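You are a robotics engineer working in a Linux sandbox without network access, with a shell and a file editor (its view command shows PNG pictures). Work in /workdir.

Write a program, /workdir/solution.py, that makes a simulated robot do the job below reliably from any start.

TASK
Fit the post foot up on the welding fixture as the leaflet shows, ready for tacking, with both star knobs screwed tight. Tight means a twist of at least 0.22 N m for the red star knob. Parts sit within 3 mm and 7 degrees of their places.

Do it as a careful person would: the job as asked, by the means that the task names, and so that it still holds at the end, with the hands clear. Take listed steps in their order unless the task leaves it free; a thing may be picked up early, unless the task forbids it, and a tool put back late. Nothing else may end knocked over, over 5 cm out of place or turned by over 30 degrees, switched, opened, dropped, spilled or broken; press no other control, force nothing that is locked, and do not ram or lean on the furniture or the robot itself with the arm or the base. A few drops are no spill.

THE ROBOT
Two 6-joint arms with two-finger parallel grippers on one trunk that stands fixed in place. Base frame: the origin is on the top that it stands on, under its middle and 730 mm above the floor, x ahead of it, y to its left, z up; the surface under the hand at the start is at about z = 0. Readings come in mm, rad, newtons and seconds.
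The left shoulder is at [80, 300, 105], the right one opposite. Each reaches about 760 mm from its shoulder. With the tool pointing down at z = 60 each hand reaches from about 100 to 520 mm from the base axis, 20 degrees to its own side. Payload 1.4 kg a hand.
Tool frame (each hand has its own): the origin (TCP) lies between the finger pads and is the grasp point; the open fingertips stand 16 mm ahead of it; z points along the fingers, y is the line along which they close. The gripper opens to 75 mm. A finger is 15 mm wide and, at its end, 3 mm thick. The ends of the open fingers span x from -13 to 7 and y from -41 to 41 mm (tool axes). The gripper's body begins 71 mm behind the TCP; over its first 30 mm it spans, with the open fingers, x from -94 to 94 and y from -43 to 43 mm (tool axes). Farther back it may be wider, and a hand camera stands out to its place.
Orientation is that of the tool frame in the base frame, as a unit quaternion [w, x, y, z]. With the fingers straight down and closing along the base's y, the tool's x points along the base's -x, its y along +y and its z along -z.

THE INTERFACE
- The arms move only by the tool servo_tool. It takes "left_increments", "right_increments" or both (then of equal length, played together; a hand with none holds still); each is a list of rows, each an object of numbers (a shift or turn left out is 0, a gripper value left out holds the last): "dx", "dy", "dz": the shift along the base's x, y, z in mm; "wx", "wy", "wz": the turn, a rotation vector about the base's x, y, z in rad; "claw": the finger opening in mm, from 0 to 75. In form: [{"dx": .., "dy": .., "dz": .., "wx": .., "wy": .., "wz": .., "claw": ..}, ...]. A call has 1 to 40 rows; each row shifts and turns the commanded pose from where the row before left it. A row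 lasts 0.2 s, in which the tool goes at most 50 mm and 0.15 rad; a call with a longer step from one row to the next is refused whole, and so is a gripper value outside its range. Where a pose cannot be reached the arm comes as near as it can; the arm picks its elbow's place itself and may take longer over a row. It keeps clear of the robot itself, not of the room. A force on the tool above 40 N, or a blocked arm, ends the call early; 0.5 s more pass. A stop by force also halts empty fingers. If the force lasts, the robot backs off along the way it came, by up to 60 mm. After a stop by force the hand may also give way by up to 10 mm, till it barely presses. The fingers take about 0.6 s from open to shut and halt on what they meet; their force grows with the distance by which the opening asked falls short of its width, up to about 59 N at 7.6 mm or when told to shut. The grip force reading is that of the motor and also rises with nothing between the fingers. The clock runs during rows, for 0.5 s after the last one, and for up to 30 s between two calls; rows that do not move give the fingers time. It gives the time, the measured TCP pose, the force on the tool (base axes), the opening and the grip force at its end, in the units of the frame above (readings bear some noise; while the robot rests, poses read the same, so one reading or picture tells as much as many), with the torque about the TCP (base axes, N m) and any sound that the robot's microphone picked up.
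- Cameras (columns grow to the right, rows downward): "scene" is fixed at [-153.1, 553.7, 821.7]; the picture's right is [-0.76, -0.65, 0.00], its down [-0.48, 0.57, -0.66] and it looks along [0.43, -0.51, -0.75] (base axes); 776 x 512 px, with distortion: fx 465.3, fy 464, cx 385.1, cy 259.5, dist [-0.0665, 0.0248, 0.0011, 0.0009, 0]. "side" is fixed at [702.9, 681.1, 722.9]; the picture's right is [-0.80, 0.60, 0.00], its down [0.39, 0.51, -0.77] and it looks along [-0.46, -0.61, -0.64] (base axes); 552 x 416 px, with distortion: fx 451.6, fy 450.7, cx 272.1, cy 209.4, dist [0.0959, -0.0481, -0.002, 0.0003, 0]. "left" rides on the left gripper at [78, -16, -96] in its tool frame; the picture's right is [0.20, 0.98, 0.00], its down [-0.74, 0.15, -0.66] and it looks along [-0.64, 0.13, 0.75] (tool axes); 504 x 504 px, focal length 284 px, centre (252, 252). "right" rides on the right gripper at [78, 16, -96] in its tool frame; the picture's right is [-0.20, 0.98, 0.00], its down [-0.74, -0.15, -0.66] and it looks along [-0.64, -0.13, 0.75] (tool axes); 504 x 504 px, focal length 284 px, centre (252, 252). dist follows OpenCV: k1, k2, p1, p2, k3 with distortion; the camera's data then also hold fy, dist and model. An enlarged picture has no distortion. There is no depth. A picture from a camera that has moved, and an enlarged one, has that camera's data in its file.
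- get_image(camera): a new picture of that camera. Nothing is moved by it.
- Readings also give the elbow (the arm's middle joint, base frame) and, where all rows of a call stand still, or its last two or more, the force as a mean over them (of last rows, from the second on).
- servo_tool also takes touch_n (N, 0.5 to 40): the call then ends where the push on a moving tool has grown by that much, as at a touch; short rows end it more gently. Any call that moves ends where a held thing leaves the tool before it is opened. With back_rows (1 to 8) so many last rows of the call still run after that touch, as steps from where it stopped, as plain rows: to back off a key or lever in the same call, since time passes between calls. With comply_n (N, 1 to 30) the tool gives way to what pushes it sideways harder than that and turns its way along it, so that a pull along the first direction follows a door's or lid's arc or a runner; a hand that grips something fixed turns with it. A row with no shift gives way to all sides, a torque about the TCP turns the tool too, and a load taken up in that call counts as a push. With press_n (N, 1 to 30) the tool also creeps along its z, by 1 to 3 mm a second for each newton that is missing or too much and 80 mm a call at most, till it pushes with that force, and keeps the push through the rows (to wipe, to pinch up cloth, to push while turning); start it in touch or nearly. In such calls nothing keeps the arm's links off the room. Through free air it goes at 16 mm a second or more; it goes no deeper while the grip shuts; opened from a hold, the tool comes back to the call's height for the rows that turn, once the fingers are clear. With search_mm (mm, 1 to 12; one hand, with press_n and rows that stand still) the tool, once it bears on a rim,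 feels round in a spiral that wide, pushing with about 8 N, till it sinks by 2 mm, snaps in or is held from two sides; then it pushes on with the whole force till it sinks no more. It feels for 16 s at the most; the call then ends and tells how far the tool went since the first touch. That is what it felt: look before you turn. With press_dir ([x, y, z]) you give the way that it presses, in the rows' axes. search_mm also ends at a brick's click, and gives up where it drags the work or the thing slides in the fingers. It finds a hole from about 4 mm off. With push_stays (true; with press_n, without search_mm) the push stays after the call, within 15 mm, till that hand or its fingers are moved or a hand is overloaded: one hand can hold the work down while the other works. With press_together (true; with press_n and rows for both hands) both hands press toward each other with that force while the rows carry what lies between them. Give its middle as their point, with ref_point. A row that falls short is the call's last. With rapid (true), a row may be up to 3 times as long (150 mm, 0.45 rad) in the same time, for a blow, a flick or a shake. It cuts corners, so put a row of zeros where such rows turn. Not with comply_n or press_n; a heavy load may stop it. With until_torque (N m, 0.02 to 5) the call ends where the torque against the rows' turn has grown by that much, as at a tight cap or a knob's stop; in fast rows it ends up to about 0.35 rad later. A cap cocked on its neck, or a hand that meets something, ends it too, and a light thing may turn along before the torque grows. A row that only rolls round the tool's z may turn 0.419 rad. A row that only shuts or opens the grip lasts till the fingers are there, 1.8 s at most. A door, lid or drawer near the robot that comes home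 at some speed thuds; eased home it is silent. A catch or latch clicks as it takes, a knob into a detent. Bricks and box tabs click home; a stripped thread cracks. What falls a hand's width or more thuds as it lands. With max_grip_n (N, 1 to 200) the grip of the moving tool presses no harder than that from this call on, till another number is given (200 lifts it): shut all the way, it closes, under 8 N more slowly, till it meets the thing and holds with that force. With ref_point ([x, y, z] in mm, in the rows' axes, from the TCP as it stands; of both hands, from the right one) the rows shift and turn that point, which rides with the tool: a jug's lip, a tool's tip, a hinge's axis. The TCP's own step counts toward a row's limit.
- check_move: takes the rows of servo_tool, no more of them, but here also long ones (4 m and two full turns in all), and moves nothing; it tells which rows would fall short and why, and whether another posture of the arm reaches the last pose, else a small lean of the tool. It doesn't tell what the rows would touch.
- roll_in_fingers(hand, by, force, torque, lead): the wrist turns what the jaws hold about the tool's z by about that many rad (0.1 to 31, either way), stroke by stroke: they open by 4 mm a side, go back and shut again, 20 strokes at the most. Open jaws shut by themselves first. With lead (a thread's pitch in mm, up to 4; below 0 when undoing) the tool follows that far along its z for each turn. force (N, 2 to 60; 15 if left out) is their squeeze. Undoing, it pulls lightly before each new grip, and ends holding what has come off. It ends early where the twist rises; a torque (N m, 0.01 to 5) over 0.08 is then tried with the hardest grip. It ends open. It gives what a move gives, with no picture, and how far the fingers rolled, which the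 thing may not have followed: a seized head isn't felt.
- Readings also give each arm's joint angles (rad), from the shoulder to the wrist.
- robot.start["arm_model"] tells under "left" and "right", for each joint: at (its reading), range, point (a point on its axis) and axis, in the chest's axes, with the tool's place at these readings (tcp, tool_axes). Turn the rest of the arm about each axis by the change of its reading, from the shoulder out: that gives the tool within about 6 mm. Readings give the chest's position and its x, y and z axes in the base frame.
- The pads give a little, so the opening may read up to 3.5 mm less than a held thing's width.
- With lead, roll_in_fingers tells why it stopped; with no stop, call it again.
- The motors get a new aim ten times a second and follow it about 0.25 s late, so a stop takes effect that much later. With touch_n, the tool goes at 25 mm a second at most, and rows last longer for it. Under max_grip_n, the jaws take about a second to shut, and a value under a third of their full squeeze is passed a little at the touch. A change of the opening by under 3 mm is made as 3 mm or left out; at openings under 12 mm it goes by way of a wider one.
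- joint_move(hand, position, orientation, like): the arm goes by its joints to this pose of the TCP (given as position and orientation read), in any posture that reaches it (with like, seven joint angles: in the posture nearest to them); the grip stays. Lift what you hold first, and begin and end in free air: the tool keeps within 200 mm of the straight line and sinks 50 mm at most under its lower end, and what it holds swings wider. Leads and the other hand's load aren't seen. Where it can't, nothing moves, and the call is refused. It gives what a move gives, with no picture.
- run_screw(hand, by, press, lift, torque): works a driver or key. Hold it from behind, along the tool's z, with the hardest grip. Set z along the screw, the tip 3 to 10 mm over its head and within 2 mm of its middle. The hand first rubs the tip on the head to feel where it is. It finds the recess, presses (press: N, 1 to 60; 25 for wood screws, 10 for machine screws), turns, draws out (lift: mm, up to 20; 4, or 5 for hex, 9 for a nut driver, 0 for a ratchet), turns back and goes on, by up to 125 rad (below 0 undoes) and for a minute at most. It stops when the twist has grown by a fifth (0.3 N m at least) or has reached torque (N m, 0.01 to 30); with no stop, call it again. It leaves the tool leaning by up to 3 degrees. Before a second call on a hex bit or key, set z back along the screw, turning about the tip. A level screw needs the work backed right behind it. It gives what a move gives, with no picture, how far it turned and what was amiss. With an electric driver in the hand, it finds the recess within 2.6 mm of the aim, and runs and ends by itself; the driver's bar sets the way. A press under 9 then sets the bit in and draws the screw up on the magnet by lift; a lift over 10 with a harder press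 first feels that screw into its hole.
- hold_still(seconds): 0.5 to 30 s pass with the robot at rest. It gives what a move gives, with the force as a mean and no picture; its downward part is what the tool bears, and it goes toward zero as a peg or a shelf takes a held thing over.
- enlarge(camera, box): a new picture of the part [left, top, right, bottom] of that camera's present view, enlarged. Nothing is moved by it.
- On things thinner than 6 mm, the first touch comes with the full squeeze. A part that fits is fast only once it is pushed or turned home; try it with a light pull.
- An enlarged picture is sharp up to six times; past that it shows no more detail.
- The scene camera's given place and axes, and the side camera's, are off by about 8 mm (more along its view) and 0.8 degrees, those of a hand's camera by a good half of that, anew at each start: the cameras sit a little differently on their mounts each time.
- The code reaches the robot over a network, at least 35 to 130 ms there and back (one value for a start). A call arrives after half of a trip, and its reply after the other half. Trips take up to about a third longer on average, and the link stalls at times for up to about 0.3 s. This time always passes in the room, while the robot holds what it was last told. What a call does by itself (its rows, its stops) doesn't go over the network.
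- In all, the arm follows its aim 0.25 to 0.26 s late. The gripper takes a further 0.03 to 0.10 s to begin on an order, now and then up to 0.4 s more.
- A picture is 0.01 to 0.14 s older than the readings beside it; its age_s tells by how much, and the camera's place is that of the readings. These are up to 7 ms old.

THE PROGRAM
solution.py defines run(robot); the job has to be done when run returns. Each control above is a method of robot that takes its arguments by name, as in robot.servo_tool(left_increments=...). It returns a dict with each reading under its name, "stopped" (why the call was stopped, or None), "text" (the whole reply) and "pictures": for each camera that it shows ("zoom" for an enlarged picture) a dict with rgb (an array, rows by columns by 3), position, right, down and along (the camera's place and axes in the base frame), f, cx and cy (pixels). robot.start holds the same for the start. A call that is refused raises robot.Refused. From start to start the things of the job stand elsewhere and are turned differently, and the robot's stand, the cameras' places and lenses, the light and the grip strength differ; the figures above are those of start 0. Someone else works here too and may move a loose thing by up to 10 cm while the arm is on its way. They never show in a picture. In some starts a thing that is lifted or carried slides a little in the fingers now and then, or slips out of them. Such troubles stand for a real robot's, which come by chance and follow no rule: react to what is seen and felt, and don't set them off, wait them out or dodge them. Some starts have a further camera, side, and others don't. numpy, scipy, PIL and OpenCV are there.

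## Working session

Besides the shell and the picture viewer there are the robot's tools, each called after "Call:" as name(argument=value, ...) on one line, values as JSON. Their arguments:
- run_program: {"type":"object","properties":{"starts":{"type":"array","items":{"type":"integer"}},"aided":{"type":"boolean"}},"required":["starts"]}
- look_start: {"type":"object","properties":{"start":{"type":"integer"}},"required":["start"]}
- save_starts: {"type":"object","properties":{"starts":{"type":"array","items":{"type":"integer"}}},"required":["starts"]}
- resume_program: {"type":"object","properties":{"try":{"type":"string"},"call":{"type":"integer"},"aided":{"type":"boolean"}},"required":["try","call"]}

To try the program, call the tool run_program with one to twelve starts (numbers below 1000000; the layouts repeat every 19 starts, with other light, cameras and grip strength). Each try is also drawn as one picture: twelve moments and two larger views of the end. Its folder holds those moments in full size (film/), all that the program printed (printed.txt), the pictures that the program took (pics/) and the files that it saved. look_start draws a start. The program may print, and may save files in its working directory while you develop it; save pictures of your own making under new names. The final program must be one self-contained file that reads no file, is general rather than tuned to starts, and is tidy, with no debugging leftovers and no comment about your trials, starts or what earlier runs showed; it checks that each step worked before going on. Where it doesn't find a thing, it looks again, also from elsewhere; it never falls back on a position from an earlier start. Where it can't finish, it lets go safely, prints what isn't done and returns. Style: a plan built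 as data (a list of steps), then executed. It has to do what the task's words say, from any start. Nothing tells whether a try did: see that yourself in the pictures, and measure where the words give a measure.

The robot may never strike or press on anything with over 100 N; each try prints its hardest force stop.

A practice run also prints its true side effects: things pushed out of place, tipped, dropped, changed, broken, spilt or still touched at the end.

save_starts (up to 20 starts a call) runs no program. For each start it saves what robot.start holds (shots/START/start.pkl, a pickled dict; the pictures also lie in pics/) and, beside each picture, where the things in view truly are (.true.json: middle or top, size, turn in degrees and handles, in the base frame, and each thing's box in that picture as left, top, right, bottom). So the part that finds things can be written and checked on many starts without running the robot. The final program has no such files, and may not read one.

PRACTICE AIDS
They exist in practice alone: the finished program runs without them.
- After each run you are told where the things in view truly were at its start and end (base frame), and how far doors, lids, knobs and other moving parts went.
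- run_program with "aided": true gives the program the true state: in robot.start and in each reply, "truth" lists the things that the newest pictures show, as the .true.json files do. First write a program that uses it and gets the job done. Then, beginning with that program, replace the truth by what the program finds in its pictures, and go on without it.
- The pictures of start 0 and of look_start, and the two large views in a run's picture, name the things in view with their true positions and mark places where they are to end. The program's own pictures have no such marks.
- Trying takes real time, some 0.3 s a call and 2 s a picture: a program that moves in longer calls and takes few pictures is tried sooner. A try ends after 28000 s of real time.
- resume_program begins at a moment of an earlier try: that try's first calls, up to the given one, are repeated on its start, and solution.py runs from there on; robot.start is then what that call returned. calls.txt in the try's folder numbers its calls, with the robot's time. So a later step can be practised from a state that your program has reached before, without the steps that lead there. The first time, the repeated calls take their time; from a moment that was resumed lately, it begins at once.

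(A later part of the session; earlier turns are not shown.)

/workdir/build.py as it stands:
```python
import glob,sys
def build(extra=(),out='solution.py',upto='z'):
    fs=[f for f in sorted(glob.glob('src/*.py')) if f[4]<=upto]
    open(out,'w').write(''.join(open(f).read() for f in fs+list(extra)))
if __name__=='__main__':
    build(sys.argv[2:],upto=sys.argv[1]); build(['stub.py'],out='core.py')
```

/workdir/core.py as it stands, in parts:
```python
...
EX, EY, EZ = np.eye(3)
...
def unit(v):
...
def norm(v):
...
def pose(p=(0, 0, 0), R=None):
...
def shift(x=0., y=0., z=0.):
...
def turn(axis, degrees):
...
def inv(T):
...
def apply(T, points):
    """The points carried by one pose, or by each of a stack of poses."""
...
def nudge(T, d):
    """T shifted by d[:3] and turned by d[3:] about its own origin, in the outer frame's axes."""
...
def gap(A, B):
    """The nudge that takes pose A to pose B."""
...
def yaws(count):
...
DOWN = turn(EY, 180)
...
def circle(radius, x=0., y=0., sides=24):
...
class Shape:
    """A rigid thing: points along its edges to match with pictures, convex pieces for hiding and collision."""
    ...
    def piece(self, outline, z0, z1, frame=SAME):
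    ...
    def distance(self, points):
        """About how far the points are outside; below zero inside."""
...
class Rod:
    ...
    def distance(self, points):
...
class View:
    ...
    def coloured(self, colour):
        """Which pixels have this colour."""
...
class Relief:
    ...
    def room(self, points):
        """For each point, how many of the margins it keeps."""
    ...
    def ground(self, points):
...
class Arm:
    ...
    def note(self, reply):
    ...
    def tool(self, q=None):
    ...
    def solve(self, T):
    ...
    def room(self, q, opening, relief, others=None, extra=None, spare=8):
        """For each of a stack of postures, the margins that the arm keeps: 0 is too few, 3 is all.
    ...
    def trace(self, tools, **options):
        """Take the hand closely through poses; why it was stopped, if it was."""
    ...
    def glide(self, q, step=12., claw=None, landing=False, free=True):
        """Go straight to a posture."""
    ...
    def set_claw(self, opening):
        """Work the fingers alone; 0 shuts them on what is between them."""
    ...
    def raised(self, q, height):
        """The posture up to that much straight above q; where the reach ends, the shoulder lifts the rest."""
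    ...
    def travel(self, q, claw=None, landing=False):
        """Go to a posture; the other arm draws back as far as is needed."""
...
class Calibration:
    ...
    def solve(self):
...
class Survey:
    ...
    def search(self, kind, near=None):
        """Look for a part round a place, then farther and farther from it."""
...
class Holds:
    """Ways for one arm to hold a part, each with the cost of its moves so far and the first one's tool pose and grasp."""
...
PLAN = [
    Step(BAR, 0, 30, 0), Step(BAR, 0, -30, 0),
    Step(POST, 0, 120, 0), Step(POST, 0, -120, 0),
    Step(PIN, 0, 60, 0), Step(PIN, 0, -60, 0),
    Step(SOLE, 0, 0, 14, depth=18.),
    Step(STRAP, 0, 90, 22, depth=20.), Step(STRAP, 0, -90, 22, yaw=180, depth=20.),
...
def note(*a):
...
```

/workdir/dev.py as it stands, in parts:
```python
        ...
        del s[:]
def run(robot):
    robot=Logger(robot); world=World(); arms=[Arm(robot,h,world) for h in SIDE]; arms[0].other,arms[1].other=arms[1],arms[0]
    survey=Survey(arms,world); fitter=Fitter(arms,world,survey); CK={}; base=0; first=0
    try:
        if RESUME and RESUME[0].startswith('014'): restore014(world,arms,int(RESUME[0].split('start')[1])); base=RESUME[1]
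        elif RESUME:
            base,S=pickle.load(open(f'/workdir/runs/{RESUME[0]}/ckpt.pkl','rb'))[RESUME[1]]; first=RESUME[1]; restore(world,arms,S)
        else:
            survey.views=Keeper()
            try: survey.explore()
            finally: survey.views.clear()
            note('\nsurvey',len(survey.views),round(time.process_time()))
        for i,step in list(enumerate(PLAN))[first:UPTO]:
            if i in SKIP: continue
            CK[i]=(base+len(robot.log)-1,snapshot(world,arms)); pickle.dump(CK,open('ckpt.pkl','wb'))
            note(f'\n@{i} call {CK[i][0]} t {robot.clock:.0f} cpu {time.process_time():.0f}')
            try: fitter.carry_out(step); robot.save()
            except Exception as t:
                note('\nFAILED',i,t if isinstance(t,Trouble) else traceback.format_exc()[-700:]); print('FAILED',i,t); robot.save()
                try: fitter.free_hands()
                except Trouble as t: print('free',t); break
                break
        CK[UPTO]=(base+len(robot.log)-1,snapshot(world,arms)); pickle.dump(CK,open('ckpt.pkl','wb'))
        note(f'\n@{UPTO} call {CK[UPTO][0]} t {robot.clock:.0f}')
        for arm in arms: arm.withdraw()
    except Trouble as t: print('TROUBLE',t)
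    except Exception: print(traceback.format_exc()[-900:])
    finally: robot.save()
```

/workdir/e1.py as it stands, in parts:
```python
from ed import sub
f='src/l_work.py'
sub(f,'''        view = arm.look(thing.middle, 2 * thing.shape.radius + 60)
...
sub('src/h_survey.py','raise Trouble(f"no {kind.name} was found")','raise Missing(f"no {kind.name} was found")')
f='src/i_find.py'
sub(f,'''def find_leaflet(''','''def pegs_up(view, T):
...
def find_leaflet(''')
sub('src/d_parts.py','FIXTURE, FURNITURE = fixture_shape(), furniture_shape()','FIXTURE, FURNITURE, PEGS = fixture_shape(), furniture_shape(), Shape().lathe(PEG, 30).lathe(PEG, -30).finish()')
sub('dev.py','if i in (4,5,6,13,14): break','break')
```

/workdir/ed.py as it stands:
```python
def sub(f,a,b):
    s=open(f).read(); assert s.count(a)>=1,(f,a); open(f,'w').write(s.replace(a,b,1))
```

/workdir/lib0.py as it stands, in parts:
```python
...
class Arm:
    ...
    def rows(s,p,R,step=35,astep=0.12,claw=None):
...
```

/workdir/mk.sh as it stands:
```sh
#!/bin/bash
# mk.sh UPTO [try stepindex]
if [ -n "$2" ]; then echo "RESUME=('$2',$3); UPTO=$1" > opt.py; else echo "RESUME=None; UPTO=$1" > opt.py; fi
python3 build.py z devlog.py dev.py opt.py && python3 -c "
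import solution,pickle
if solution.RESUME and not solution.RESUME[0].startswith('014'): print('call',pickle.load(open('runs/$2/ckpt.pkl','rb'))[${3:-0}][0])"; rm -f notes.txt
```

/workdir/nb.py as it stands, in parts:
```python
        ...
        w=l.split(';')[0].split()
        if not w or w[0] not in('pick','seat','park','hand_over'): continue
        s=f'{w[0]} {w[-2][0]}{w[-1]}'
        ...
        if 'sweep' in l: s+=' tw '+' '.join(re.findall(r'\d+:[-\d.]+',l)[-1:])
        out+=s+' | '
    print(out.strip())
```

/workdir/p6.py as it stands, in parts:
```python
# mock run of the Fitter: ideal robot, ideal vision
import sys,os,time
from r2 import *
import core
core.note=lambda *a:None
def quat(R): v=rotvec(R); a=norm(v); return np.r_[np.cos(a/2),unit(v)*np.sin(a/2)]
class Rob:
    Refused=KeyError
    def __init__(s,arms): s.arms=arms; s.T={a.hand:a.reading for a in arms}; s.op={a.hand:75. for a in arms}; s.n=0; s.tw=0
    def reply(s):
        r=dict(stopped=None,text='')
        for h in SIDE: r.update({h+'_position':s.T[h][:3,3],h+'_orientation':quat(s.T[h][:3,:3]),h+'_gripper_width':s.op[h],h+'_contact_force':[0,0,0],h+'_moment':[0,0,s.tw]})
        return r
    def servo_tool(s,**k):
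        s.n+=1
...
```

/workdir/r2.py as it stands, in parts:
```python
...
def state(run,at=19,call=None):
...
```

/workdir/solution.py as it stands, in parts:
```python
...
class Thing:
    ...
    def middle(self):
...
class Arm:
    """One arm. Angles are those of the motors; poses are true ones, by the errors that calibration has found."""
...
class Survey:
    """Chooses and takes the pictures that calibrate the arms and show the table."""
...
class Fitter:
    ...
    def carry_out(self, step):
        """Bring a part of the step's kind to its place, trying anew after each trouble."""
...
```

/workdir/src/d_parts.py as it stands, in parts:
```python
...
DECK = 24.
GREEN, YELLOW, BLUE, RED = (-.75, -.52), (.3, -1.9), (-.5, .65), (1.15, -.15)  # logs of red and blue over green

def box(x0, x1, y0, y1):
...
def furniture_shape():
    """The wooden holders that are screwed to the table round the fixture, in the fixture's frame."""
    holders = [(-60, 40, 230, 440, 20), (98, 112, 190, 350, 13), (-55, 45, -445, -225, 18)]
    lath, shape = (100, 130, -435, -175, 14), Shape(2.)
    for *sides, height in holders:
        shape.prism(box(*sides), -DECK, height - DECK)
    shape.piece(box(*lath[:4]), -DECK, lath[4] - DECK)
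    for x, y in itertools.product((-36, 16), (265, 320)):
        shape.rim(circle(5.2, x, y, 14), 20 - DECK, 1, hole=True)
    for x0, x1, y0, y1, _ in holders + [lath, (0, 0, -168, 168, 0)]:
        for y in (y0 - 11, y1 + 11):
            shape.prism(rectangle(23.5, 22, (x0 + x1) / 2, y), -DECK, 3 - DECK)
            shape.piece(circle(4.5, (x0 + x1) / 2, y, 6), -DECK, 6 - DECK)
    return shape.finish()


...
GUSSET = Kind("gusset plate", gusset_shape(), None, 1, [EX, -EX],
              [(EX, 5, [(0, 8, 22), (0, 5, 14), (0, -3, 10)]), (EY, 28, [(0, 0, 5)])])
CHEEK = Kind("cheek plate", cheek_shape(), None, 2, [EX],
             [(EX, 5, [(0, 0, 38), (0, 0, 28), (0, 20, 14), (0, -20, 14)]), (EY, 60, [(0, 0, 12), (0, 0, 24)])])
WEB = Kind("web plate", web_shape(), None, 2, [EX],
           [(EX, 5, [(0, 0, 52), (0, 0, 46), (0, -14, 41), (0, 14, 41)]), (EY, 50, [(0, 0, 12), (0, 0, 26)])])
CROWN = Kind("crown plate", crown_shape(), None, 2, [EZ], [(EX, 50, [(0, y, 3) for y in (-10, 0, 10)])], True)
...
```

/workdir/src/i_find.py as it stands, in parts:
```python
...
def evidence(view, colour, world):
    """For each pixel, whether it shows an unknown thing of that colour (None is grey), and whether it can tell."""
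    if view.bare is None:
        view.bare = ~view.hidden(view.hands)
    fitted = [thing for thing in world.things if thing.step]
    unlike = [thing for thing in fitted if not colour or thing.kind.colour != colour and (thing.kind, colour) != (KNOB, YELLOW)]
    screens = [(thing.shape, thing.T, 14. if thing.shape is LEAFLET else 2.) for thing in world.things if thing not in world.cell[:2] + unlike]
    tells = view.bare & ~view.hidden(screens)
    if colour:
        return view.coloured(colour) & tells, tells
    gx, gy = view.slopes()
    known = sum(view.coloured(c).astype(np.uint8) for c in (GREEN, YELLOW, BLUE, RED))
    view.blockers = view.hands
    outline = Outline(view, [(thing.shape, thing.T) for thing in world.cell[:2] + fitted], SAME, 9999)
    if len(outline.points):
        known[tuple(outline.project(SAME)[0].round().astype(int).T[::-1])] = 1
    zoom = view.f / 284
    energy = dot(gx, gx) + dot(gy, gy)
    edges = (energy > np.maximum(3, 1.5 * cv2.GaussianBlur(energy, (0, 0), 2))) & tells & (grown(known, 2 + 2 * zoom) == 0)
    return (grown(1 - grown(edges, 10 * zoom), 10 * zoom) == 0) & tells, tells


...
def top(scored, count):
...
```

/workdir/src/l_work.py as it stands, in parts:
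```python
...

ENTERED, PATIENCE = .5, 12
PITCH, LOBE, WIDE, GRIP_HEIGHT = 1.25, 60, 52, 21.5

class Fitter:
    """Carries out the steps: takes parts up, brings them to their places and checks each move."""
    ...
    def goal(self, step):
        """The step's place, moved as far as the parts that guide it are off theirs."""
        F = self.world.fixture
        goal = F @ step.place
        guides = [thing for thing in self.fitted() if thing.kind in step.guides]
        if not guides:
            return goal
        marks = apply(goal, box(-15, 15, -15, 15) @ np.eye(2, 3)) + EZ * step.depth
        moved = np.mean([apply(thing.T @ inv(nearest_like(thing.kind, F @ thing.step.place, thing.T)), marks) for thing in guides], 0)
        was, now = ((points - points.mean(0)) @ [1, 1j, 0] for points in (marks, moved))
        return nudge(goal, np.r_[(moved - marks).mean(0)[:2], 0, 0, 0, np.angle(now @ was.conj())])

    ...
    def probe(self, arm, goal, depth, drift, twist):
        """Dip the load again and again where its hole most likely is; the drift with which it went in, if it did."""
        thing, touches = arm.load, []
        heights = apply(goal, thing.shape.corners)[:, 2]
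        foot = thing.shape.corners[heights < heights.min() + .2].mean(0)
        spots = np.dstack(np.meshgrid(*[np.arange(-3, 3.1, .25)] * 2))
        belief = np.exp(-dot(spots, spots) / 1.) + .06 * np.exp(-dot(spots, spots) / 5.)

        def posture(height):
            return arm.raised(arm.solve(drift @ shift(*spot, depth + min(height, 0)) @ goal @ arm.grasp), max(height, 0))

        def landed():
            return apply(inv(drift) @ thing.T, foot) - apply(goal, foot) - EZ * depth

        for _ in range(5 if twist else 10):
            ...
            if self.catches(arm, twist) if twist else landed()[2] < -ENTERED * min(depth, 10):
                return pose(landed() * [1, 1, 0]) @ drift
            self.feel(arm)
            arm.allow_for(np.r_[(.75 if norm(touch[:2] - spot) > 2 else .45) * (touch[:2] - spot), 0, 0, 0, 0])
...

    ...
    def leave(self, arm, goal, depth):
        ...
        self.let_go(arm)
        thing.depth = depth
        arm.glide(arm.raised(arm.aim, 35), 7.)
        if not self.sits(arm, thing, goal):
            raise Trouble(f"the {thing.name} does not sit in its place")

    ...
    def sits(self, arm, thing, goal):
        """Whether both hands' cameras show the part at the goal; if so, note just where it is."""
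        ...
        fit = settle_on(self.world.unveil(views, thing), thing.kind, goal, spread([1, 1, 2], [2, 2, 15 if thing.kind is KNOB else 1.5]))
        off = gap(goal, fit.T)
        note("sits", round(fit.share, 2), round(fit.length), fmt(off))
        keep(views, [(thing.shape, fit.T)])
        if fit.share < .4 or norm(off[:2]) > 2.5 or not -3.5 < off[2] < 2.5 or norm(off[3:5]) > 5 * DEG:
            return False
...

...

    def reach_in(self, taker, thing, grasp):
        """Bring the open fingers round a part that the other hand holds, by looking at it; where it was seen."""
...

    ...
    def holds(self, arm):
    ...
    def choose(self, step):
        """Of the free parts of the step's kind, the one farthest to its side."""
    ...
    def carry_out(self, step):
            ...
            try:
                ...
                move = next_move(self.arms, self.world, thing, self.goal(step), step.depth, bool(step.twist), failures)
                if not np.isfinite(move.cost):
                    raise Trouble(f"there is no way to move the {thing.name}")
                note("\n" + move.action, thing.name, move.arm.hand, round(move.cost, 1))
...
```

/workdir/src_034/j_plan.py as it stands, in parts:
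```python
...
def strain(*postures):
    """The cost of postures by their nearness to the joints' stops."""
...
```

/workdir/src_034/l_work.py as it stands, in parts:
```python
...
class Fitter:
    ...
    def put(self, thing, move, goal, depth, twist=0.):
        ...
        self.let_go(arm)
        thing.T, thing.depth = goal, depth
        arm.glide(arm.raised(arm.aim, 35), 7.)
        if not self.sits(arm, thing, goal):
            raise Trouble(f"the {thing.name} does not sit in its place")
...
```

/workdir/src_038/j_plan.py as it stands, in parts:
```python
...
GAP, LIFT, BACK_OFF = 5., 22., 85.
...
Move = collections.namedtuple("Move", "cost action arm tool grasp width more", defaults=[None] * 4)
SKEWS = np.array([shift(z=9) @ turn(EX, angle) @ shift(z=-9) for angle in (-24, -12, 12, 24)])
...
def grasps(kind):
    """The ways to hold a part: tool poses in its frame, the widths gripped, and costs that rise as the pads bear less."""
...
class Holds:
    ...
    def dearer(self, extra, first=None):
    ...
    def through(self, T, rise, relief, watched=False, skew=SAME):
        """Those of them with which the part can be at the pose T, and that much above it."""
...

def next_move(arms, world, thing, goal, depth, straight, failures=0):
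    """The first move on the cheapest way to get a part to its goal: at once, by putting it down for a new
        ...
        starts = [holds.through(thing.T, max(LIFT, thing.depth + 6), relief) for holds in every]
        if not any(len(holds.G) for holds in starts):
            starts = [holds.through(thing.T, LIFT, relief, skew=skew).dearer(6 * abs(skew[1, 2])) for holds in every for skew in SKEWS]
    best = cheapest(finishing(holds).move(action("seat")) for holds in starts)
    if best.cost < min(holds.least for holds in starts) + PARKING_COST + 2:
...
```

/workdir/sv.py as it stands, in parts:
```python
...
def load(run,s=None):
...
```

```bash
cd /workdir; cat > e2.py <<'EOF'
from ed import sub
f='src/d_parts.py'
sub(f,'GREEN, YELLOW, BLUE, RED = (-.75, -.52), (.3, -1.9), (-.5, .65), (1.15, -.15)  # logs of red and blue over green',
'# Colours, as the logarithms of red and of blue over green.\nGREEN, YELLOW, BLUE, RED, WOOD = (-.75, -.52), (.3, -1.9), (-.5, .65), (1.15, -.15), (.28, -.37)')
sub(f,'''(-55, 45, -445, -225, 18)]
    lath, shape = (100, 130, -435, -175, 14), Shape(2.)
''','''(-55, 45, -445, -225, 18), (102.3, 127.7, -435, -175, 14)]
    shape = Shape(2.)
''')
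sub(f,'''    shape.piece(box(*lath[:4]), -DECK, lath[4] - DECK)
''','')
sub(f,'holders + [lath, (0, 0, -168, 168, 0)]','holders + [(0, 0, -168, 168, 0)]')
sub(f,'(EY, 28, [(0, 0, 5)])])','(EY, 28, [(0, 0, 5)]), (EZ, 32, [(0, 10, 16)])])')
sub(f,'(EY, 60, [(0, 0, 12), (0, 0, 24)])])','(EY, 60, [(0, 0, 12), (0, 0, 24)]),\n              (EZ, 50, [(0, 0, 25)])])')
sub(f,'(EY, 50, [(0, 0, 12), (0, 0, 26)])])','(EY, 50, [(0, 0, 12), (0, 0, 26)]),\n            (EZ, 59, [(0, 0, 29.5)])])')
f='src/i_find.py'
sub(f,'10 * zoom) == 0) & tells, tells','10 * zoom) == 0) & tells & ~view.coloured(WOOD), tells')
f='src/l_work.py'
sub(f,'''"""The step's place, moved as far as the parts that guide it are off theirs."""''','''"""The step's place, moved half as far as the parts that guide it are off theirs, so that their play does not add up."""''')
sub(f,'return nudge(goal, np.r_[(moved - marks).mean(0)[:2], 0, 0, 0, np.angle(now @ was.conj())])','return nudge(goal, np.r_[(moved - marks).mean(0)[:2], 0, 0, 0, np.angle(now @ was.conj())] / 2)')
sub(f,'''                return pose(landed() * [1, 1, 0]) @ drift
''','''                felt = landed() * [1, 1, 0]
                return pose(unit(felt) * max(norm(felt) - PLAY, 0)) @ drift
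''')
sub(f,'ENTERED, PATIENCE = .5, 12','ENTERED, PLAY, PATIENCE = .5, 1., 12')
sub(f,'''        thing.depth = depth
        arm.glide(arm.raised(arm.aim, 35), 7.)
        if not self.sits(arm, thing, goal):''','''        thing.T, thing.depth = goal, depth
        arm.glide(arm.raised(arm.aim, 35), 7.)
        if depth and not self.sits(arm, thing, goal):''')
sub(f,'''        off = gap(goal, fit.T)
        note("sits"''','''        crest = shift(z=thing.shape.high[2])
        off = gap(goal @ crest, fit.T @ crest)
        note("sits"''')
sub(f,'norm(off[:2]) > 2.5 or not','norm(off[:2]) > 3 or not')
sub(f,'''    def reach_in(''','''    def drag(self, thing, move, step):
        """Press the shut fingers on a part, draw it into the open and look for it there."""
        arm, pressed = move.arm, shift(z=-PRESS) @ move.tool
        arm.set_claw(0)
        arm.travel(arm.raised(arm.solve(move.tool), 25), landing=True)
        arm.trace([shift(z=height) @ pressed for height in np.linspace(25 + PRESS, 0, 9)]
                  + [pose(way) @ pressed for way in np.linspace(np.zeros(3), move.more, 14)])
        note("dragged", arm.force, (arm.tool()[:3, 3] - move.tool[:3, 3] - move.more).round(1))
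        arm.glide(arm.raised(arm.aim, 40), 7.)
        self.world.things.remove(thing)
        self.survey.search(thing.kind, thing.middle + move.more)

    def reach_in(''')
sub(f,'''                if not np.isfinite(move.cost):
''','''                if not thing.holder and (not np.isfinite(move.cost) or failures % 4 == 3 and not thing.depth):
                    move = min(move._replace(cost=move.cost + 100), dragging(self.arms, self.world, thing), key=lambda move: move.cost)
                if not np.isfinite(move.cost):
''')
sub(f,'PITCH, LOBE','PRESS = 8.\nPITCH, LOBE')
f='src/j_plan.py'
sub(f,'''def next_move(''','''def dragging(arms, world, thing):
    """The best way to draw a part into the open by its top."""
    shape, relief, best = thing.shape, world.relief(thing), Move(np.inf, "drag", arms[0])
    column, skin = thing.middle + np.outer(np.arange(50, -5, -.5), EZ), apply(thing.T, thing.kind.skin)
    crest = column[np.argmax(shape.distance(apply(inv(thing.T), column)) < 0)]
    tools = pose(crest) @ np.concatenate([yaws(18) @ turn(EY, tilt) for tilt in (0, -20, -40)]) @ DOWN @ shift(z=-14)
    ring = thing.middle + np.c_[circle(shape.radius + 12), np.zeros(24)]
    for way, arm in itertools.product(np.c_[np.r_[circle(25, sides=12), circle(50, sides=12)], np.zeros(24)], arms):
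        swept = skin + np.linspace(.3 * way, way, 8)[:, None]
        if np.mean(relief.ground(swept) > swept[..., 2] + 3) > .003:
            continue
        ends = [arm.solve(pose(offset) @ tools) for offset in (0 * way, way / 2, way, LIFT * EZ)]
        costs = arm.strain(*ends) - tools[:, 2, 2] * -2 + norm(way) / 50 + 12 * np.mean(relief.ground(ring + way) > skin[:, 2].min() + 3)
        for i in np.argsort(costs)[:6]:
            if costs[i] < best.cost and arm.room(np.array([q[i] for q in ends]), 0, relief).all():
                best = Move(costs[i], "drag", arm, tools[i], more=way)
    return best


def next_move(''')
sub(f,'arm.strain(*ends) - tools[:, 2, 2] * -2 + norm','arm.strain(*ends) + 2 * (1 + tools[:, 2, 2]) + norm')
sub(f,'''        if not any(len(holds.G) for holds in starts):
            starts = [holds.through(thing.T, LIFT, relief, skew=skew).dearer(6 * abs(skew[1, 2])) for holds in every for skew in SKEWS]
''','''        if not any(len(holds.G) for holds in starts) and failures % 2:
            starts = [holds.through(thing.T, LIFT, relief, skew=skew).dearer(6 * abs(skew[1, 2])) for holds in every for skew in SKEWS]
''')
EOF
python3 e2.py; python3 build.py z; cat > t17.py <<'EOF'
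from r2 import *
import time,sys
# flat-dropped plates: how often is there no way
for k in (GUSSET,CHEEK,WEB):
    G,wd,c=grasps(k); print(k.name,{w:int((wd==w).sum()) for w in np.unique(wd)})
rng=np.random.default_rng(0)
for run,at in (('039_start28',16),('039_start22',13),('039_start20',11),('039_start33',17),('039_start23',15),('039_start24',18)):
    w,arms,_=state(run,at); F=Fitter(arms,w,None); step=PLAN[at]; th=F.choose(step); kind=th.kind; relief=w.relief(th); out=[]; n=0
    while n<10:
        p=apply(w.fixture,np.r_[rng.uniform(-120,170),rng.uniform(-450,-100),0]); T=shift(*p[:2])@turn(EZ,rng.uniform(0,360))@kind.rests[-1]@pose(-kind.shape.middle*[1,1,1]*(np.abs(kind.rests[-1][2,:3])<.5))
        g=relief.ground(apply(T,kind.skin)); 
        if g.max()-np.percentile(g,40)>1 or g.max()>30: continue
        th.T=shift(z=g.max())@T; th.depth=0; n+=1; t=time.time()
        m=next_move(arms,w,th,F.goal(step),step.depth,False); t1=time.time(); d=dragging(arms,w,th)
        out.append(f'z{g.max():.0f}:{m.cost:.0f}{m.arm.hand[0]}{m.width}/{d.cost:.1f}')
    print(run,kind.name,*out,round(t1-t,1),round(time.time()-t1,1),flush=True)
EOF
python3 t17.py
```

```text
gusset plate {np.int64(5): 1080, np.int64(28): 216}
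cheek plate {np.int64(5): 720, np.int64(50): 7, np.int64(60): 324}
web plate {np.int64(5): 720, np.int64(50): 324, np.int64(59): 284}
039_start28 web plate z18:18r59/0.7 z0:21r50/0.7 z18:18r59/0.6 z24:17r59/0.7 z18:17r59/0.7 z18:18r59/0.7 z24:21r50/0.7 z0:20r50/0.6 z0:17r59/0.7 z18:17r59/0.7 1.2 0.0
039_start22 cheek plate z0:15l60/0.7 z0:14r60/0.6 z0:14r60/0.6 z0:15r50/0.6 z0:14r60/0.6 z0:14r60/0.7 z0:15l60/0.7 z0:14r60/0.6 z0:inflNone/2.2 z18:inflNone/0.7 2.6 0.0
039_start20 gusset plate z0:inflNone/0.7 z24:inflNone/0.7 z24:inflNone/0.7 z24:inflNone/0.7 z0:inflNone/0.7 z0:inflNone/0.7 z14:inflNone/0.7 z0:inflNone/0.7 z0:inflNone/0.7 z18:inflNone/1.7 1.4 0.0
039_start33 crown plate z18:7l50/0.7 z0:11r50/0.7 z0:5l50/0.6 z18:11r50/0.7 z18:5l50/0.7 z24:11r50/0.7 z18:11r50/0.7 z0:11r50/0.7 z0:4l50/0.7 z18:11r50/0.7 1.5 0.0
039_start23 web plate z18:15r50/0.7 z24:15r59/0.7 z18:15r59/0.7 z18:15r59/0.7 z24:15r59/0.7 z0:15r59/0.6 z0:15r59/0.6 z18:15r59/0.7 z18:15r59/0.7 z18:15r59/0.7 1.6 0.0
039_start24 socket pipe z18:5r21.2/0.7 z24:4r21.2/1.2 z0:7r21.2/0.6 z0:11r21.2/0.7 z18:4r21.2/0.7 z18:4r21.2/0.7 z18:7r21.2/0.7 z18:10r21.2/0.7 z0:4r21.2/0.6 z0:12r21.2/0.7 3.9 0.1
```

```bash
cd /workdir; cat > t18.py <<'EOF'
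from r2 import *
import core
w,arms,_=state('039_start20',11); F=Fitter(arms,w,None); step=PLAN[11]; th=F.choose(step); kind=th.kind; relief=w.relief(th)
G,wd,c=grasps(kind); goal=F.goal(step)
for rest in kind.rests:
    th.T=shift(200,-200)@turn(EZ,30)@rest; th.depth=0
    every=[Holds(a,kind,G,wd,c) for a in arms]
    st=[h.through(th.T,LIFT,relief) for h in every]; en=[h.through(goal,15,relief,True) for h in every]
    print([(len(h.G),round(h.least,1)) for h in st+en])
    for g in st[1].G: print(g[:3,3].round(1),g[:3,2].round(2),g[:3,1].round())
print(np.unique(en[0].width,return_counts=True))
EOF
python3 t18.py
```

```text
[(0, np.float64(inf)), (0, np.float64(inf)), (76, np.float64(0.9)), (57, np.float64(0.8))]
[(0, np.float64(inf)), (0, np.float64(inf)), (76, np.float64(0.9)), (57, np.float64(0.8))]
(array([5]), array([76]))
```

```bash
cd /workdir; python3 - <<'EOF'
from ed import sub
sub('src/d_parts.py','(EY, 28, [(0, 0, 5)]), (EZ, 32, [(0, 10, 16)])])','(EY, 28, [(0, 0, 5.4)])])')
EOF
python3 build.py z; python3 t18.py | head -8; python3 t17.py
```

```text
[(0, np.float64(inf)), (0, np.float64(inf)), (76, np.float64(0.9)), (57, np.float64(0.8))]
[(0, np.float64(inf)), (0, np.float64(inf)), (76, np.float64(0.9)), (57, np.float64(0.8))]
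(array([5]), array([76]))
gusset plate {np.int64(5): 1080, np.int64(28): 234}
cheek plate {np.int64(5): 720, np.int64(50): 7, np.int64(60): 324}
web plate {np.int64(5): 720, np.int64(50): 324, np.int64(59): 284}
039_start28 web plate z18:18r59/0.7 z0:21r50/0.7 z18:18r59/0.6 z24:17r59/0.7 z18:17r59/0.7 z18:18r59/0.7 z24:21r50/0.7 z0:20r50/0.6 z0:17r59/0.7 z18:17r59/0.7 1.1 0.0
039_start22 cheek plate z0:15l60/0.7 z0:14r60/0.6 z0:14r60/0.6 z0:15r50/0.6 z0:14r60/0.6 z0:14r60/0.7 z0:15l60/0.7 z0:14r60/0.6 z0:inflNone/2.2 z18:inflNone/0.7 2.5 0.0
039_start20 gusset plate z0:16r28/0.7 z24:16r28/0.7 z24:16r28/0.7 z24:19r28/0.7 z0:16r28/0.7 z0:inflNone/0.7 z14:20r28/0.7 z0:16r28/0.7 z0:inflNone/0.7 z18:inflNone/1.7 2.3 0.0
039_start33 crown plate z18:7l50/0.7 z0:11r50/0.7 z0:5l50/0.6 z18:11r50/0.7 z18:5l50/0.7 z24:11r50/0.7 z18:11r50/0.7 z0:11r50/0.7 z0:4l50/0.7 z18:11r50/0.7 1.5 0.0
039_start23 web plate z18:15r50/0.7 z24:15r59/0.7 z18:15r59/0.7 z18:15r59/0.7 z24:15r59/0.7 z0:15r59/0.6 z0:15r59/0.6 z18:15r59/0.7 z18:15r59/0.7 z18:15r59/0.7 1.6 0.0
039_start24 socket pipe z18:5r21.2/0.7 z24:4r21.2/1.2 z0:7r21.2/0.6 z0:11r21.2/0.7 z18:4r21.2/0.7 z18:4r21.2/0.7 z18:7r21.2/0.7 z18:10r21.2/0.7 z0:4r21.2/0.6 z0:12r21.2/0.7 3.9 0.1
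```

```bash
cd /workdir; python3 - <<'EOF'
from ed import sub
sub('dev.py','def run(robot):','''import sys
DROPS=(); PDROP=.6; ARMED=[False]; RNG=[None]
_call=Arm.call
def _inject(self,control,**k):
    key=self.hand+'_increments'
    if ARMED[0] and self.load and key in k and sys._getframe(3).f_code.co_name=='go' and len(k[key])>6:
        ARMED[0]=False; n=int(RNG[0].integers(3,min(len(k[key])-1,22))); rows=[dict(r) for r in k[key][:n+2]]; rows[n-1]['claw']=float(min(self.width+10,75))
        reply=_call(self,control,**{key:rows}); note('INJECT',n,len(k[key]),self.load.middle.round())
        return dict(reply,stopped='INJ')
    return _call(self,control,**k)
Arm.call=_inject
def run(robot):
    RNG[0]=np.random.default_rng(int(abs(sum(robot.start['left_position'])+3*sum(robot.start['right_position']))*100))''')
sub('dev.py',"            try: fitter.carry_out(step)","            ARMED[0]=i in DROPS and RNG[0].random()<PDROP\n            try: fitter.carry_out(step)")
sub('dev.py',"print('free',t); break\n                break","print('free',t); break\n                if not DROPS or i in (4,5,6,13,14,15,16,17): break")
sub('nb.py',"('pick','seat','park','hand_over')","('pick','seat','park','hand_over','drag')")
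sub('nb.py',"        out+=s+' | '","        if 'INJECT' in l: s+=' INJ'+re.findall(r'INJECT \\d+ \\d+ (\\[[^]]*\\])',l)[0].replace('.','').replace('  ',' ')\n        if w[0]=='drag': s+=' '+' '.join(re.findall(r'found [^;]*',l))\n        out+=s+' | '")
EOF
cat > p7.py <<'EOF'
exec(open('p6.py').read().split('for s in eval')[0])
w,arms,_=state('039_start28',16); rob=Rob(arms); F=Fitter(arms,w,Survey(arms,w)); F.survey.search=lambda *a: print('search',a[1])
for a in arms: a.robot=rob
th=F.choose(PLAN[16]); th.T=shift(205,-507)@turn(EZ,90)@WEB.rests[0]@pose((0,0,-29)); th.depth=0; print(th.middle)
m=dragging(arms,w,th); print(m); F.drag(th,m,PLAN[16])
EOF
python3 p7.py; python3 p6.py "[9]"; ./mk.sh 19; echo "SKIP=(2,3,7,8,9,10); DROPS=(6,11,12,13,14,15,16,17,18)" >> solution.py
```

```text
[ 205.  -507.5    2.5]
Move(cost=np.float64(0.6316667556568825), action='drag', arm=<core.Arm object at 0x7ff17cace490>, tool=array([[  -0.93969262,   -0.34202014,    0.        ,  205.        ],
       [  -0.34202014,    0.93969262,    0.        , -507.5       ],
       [  -0.        ,    0.        ,   -1.        ,   18.5       ],
       [   0.        ,    0.        ,    0.        ,    1.        ]]), grasp=None, width=None, more=array([-24.14814566,   6.47047613,   0.        ]))
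search [ 180.85185434 -501.02952387    2.5       ]
[170. -25.  16.] [ 0. -0.  1.] 4.054663419723511
34 44 54 65 78 90 102 126 149 195 242 254 265 276 288 298 309 321 331 23.594868898391724
```

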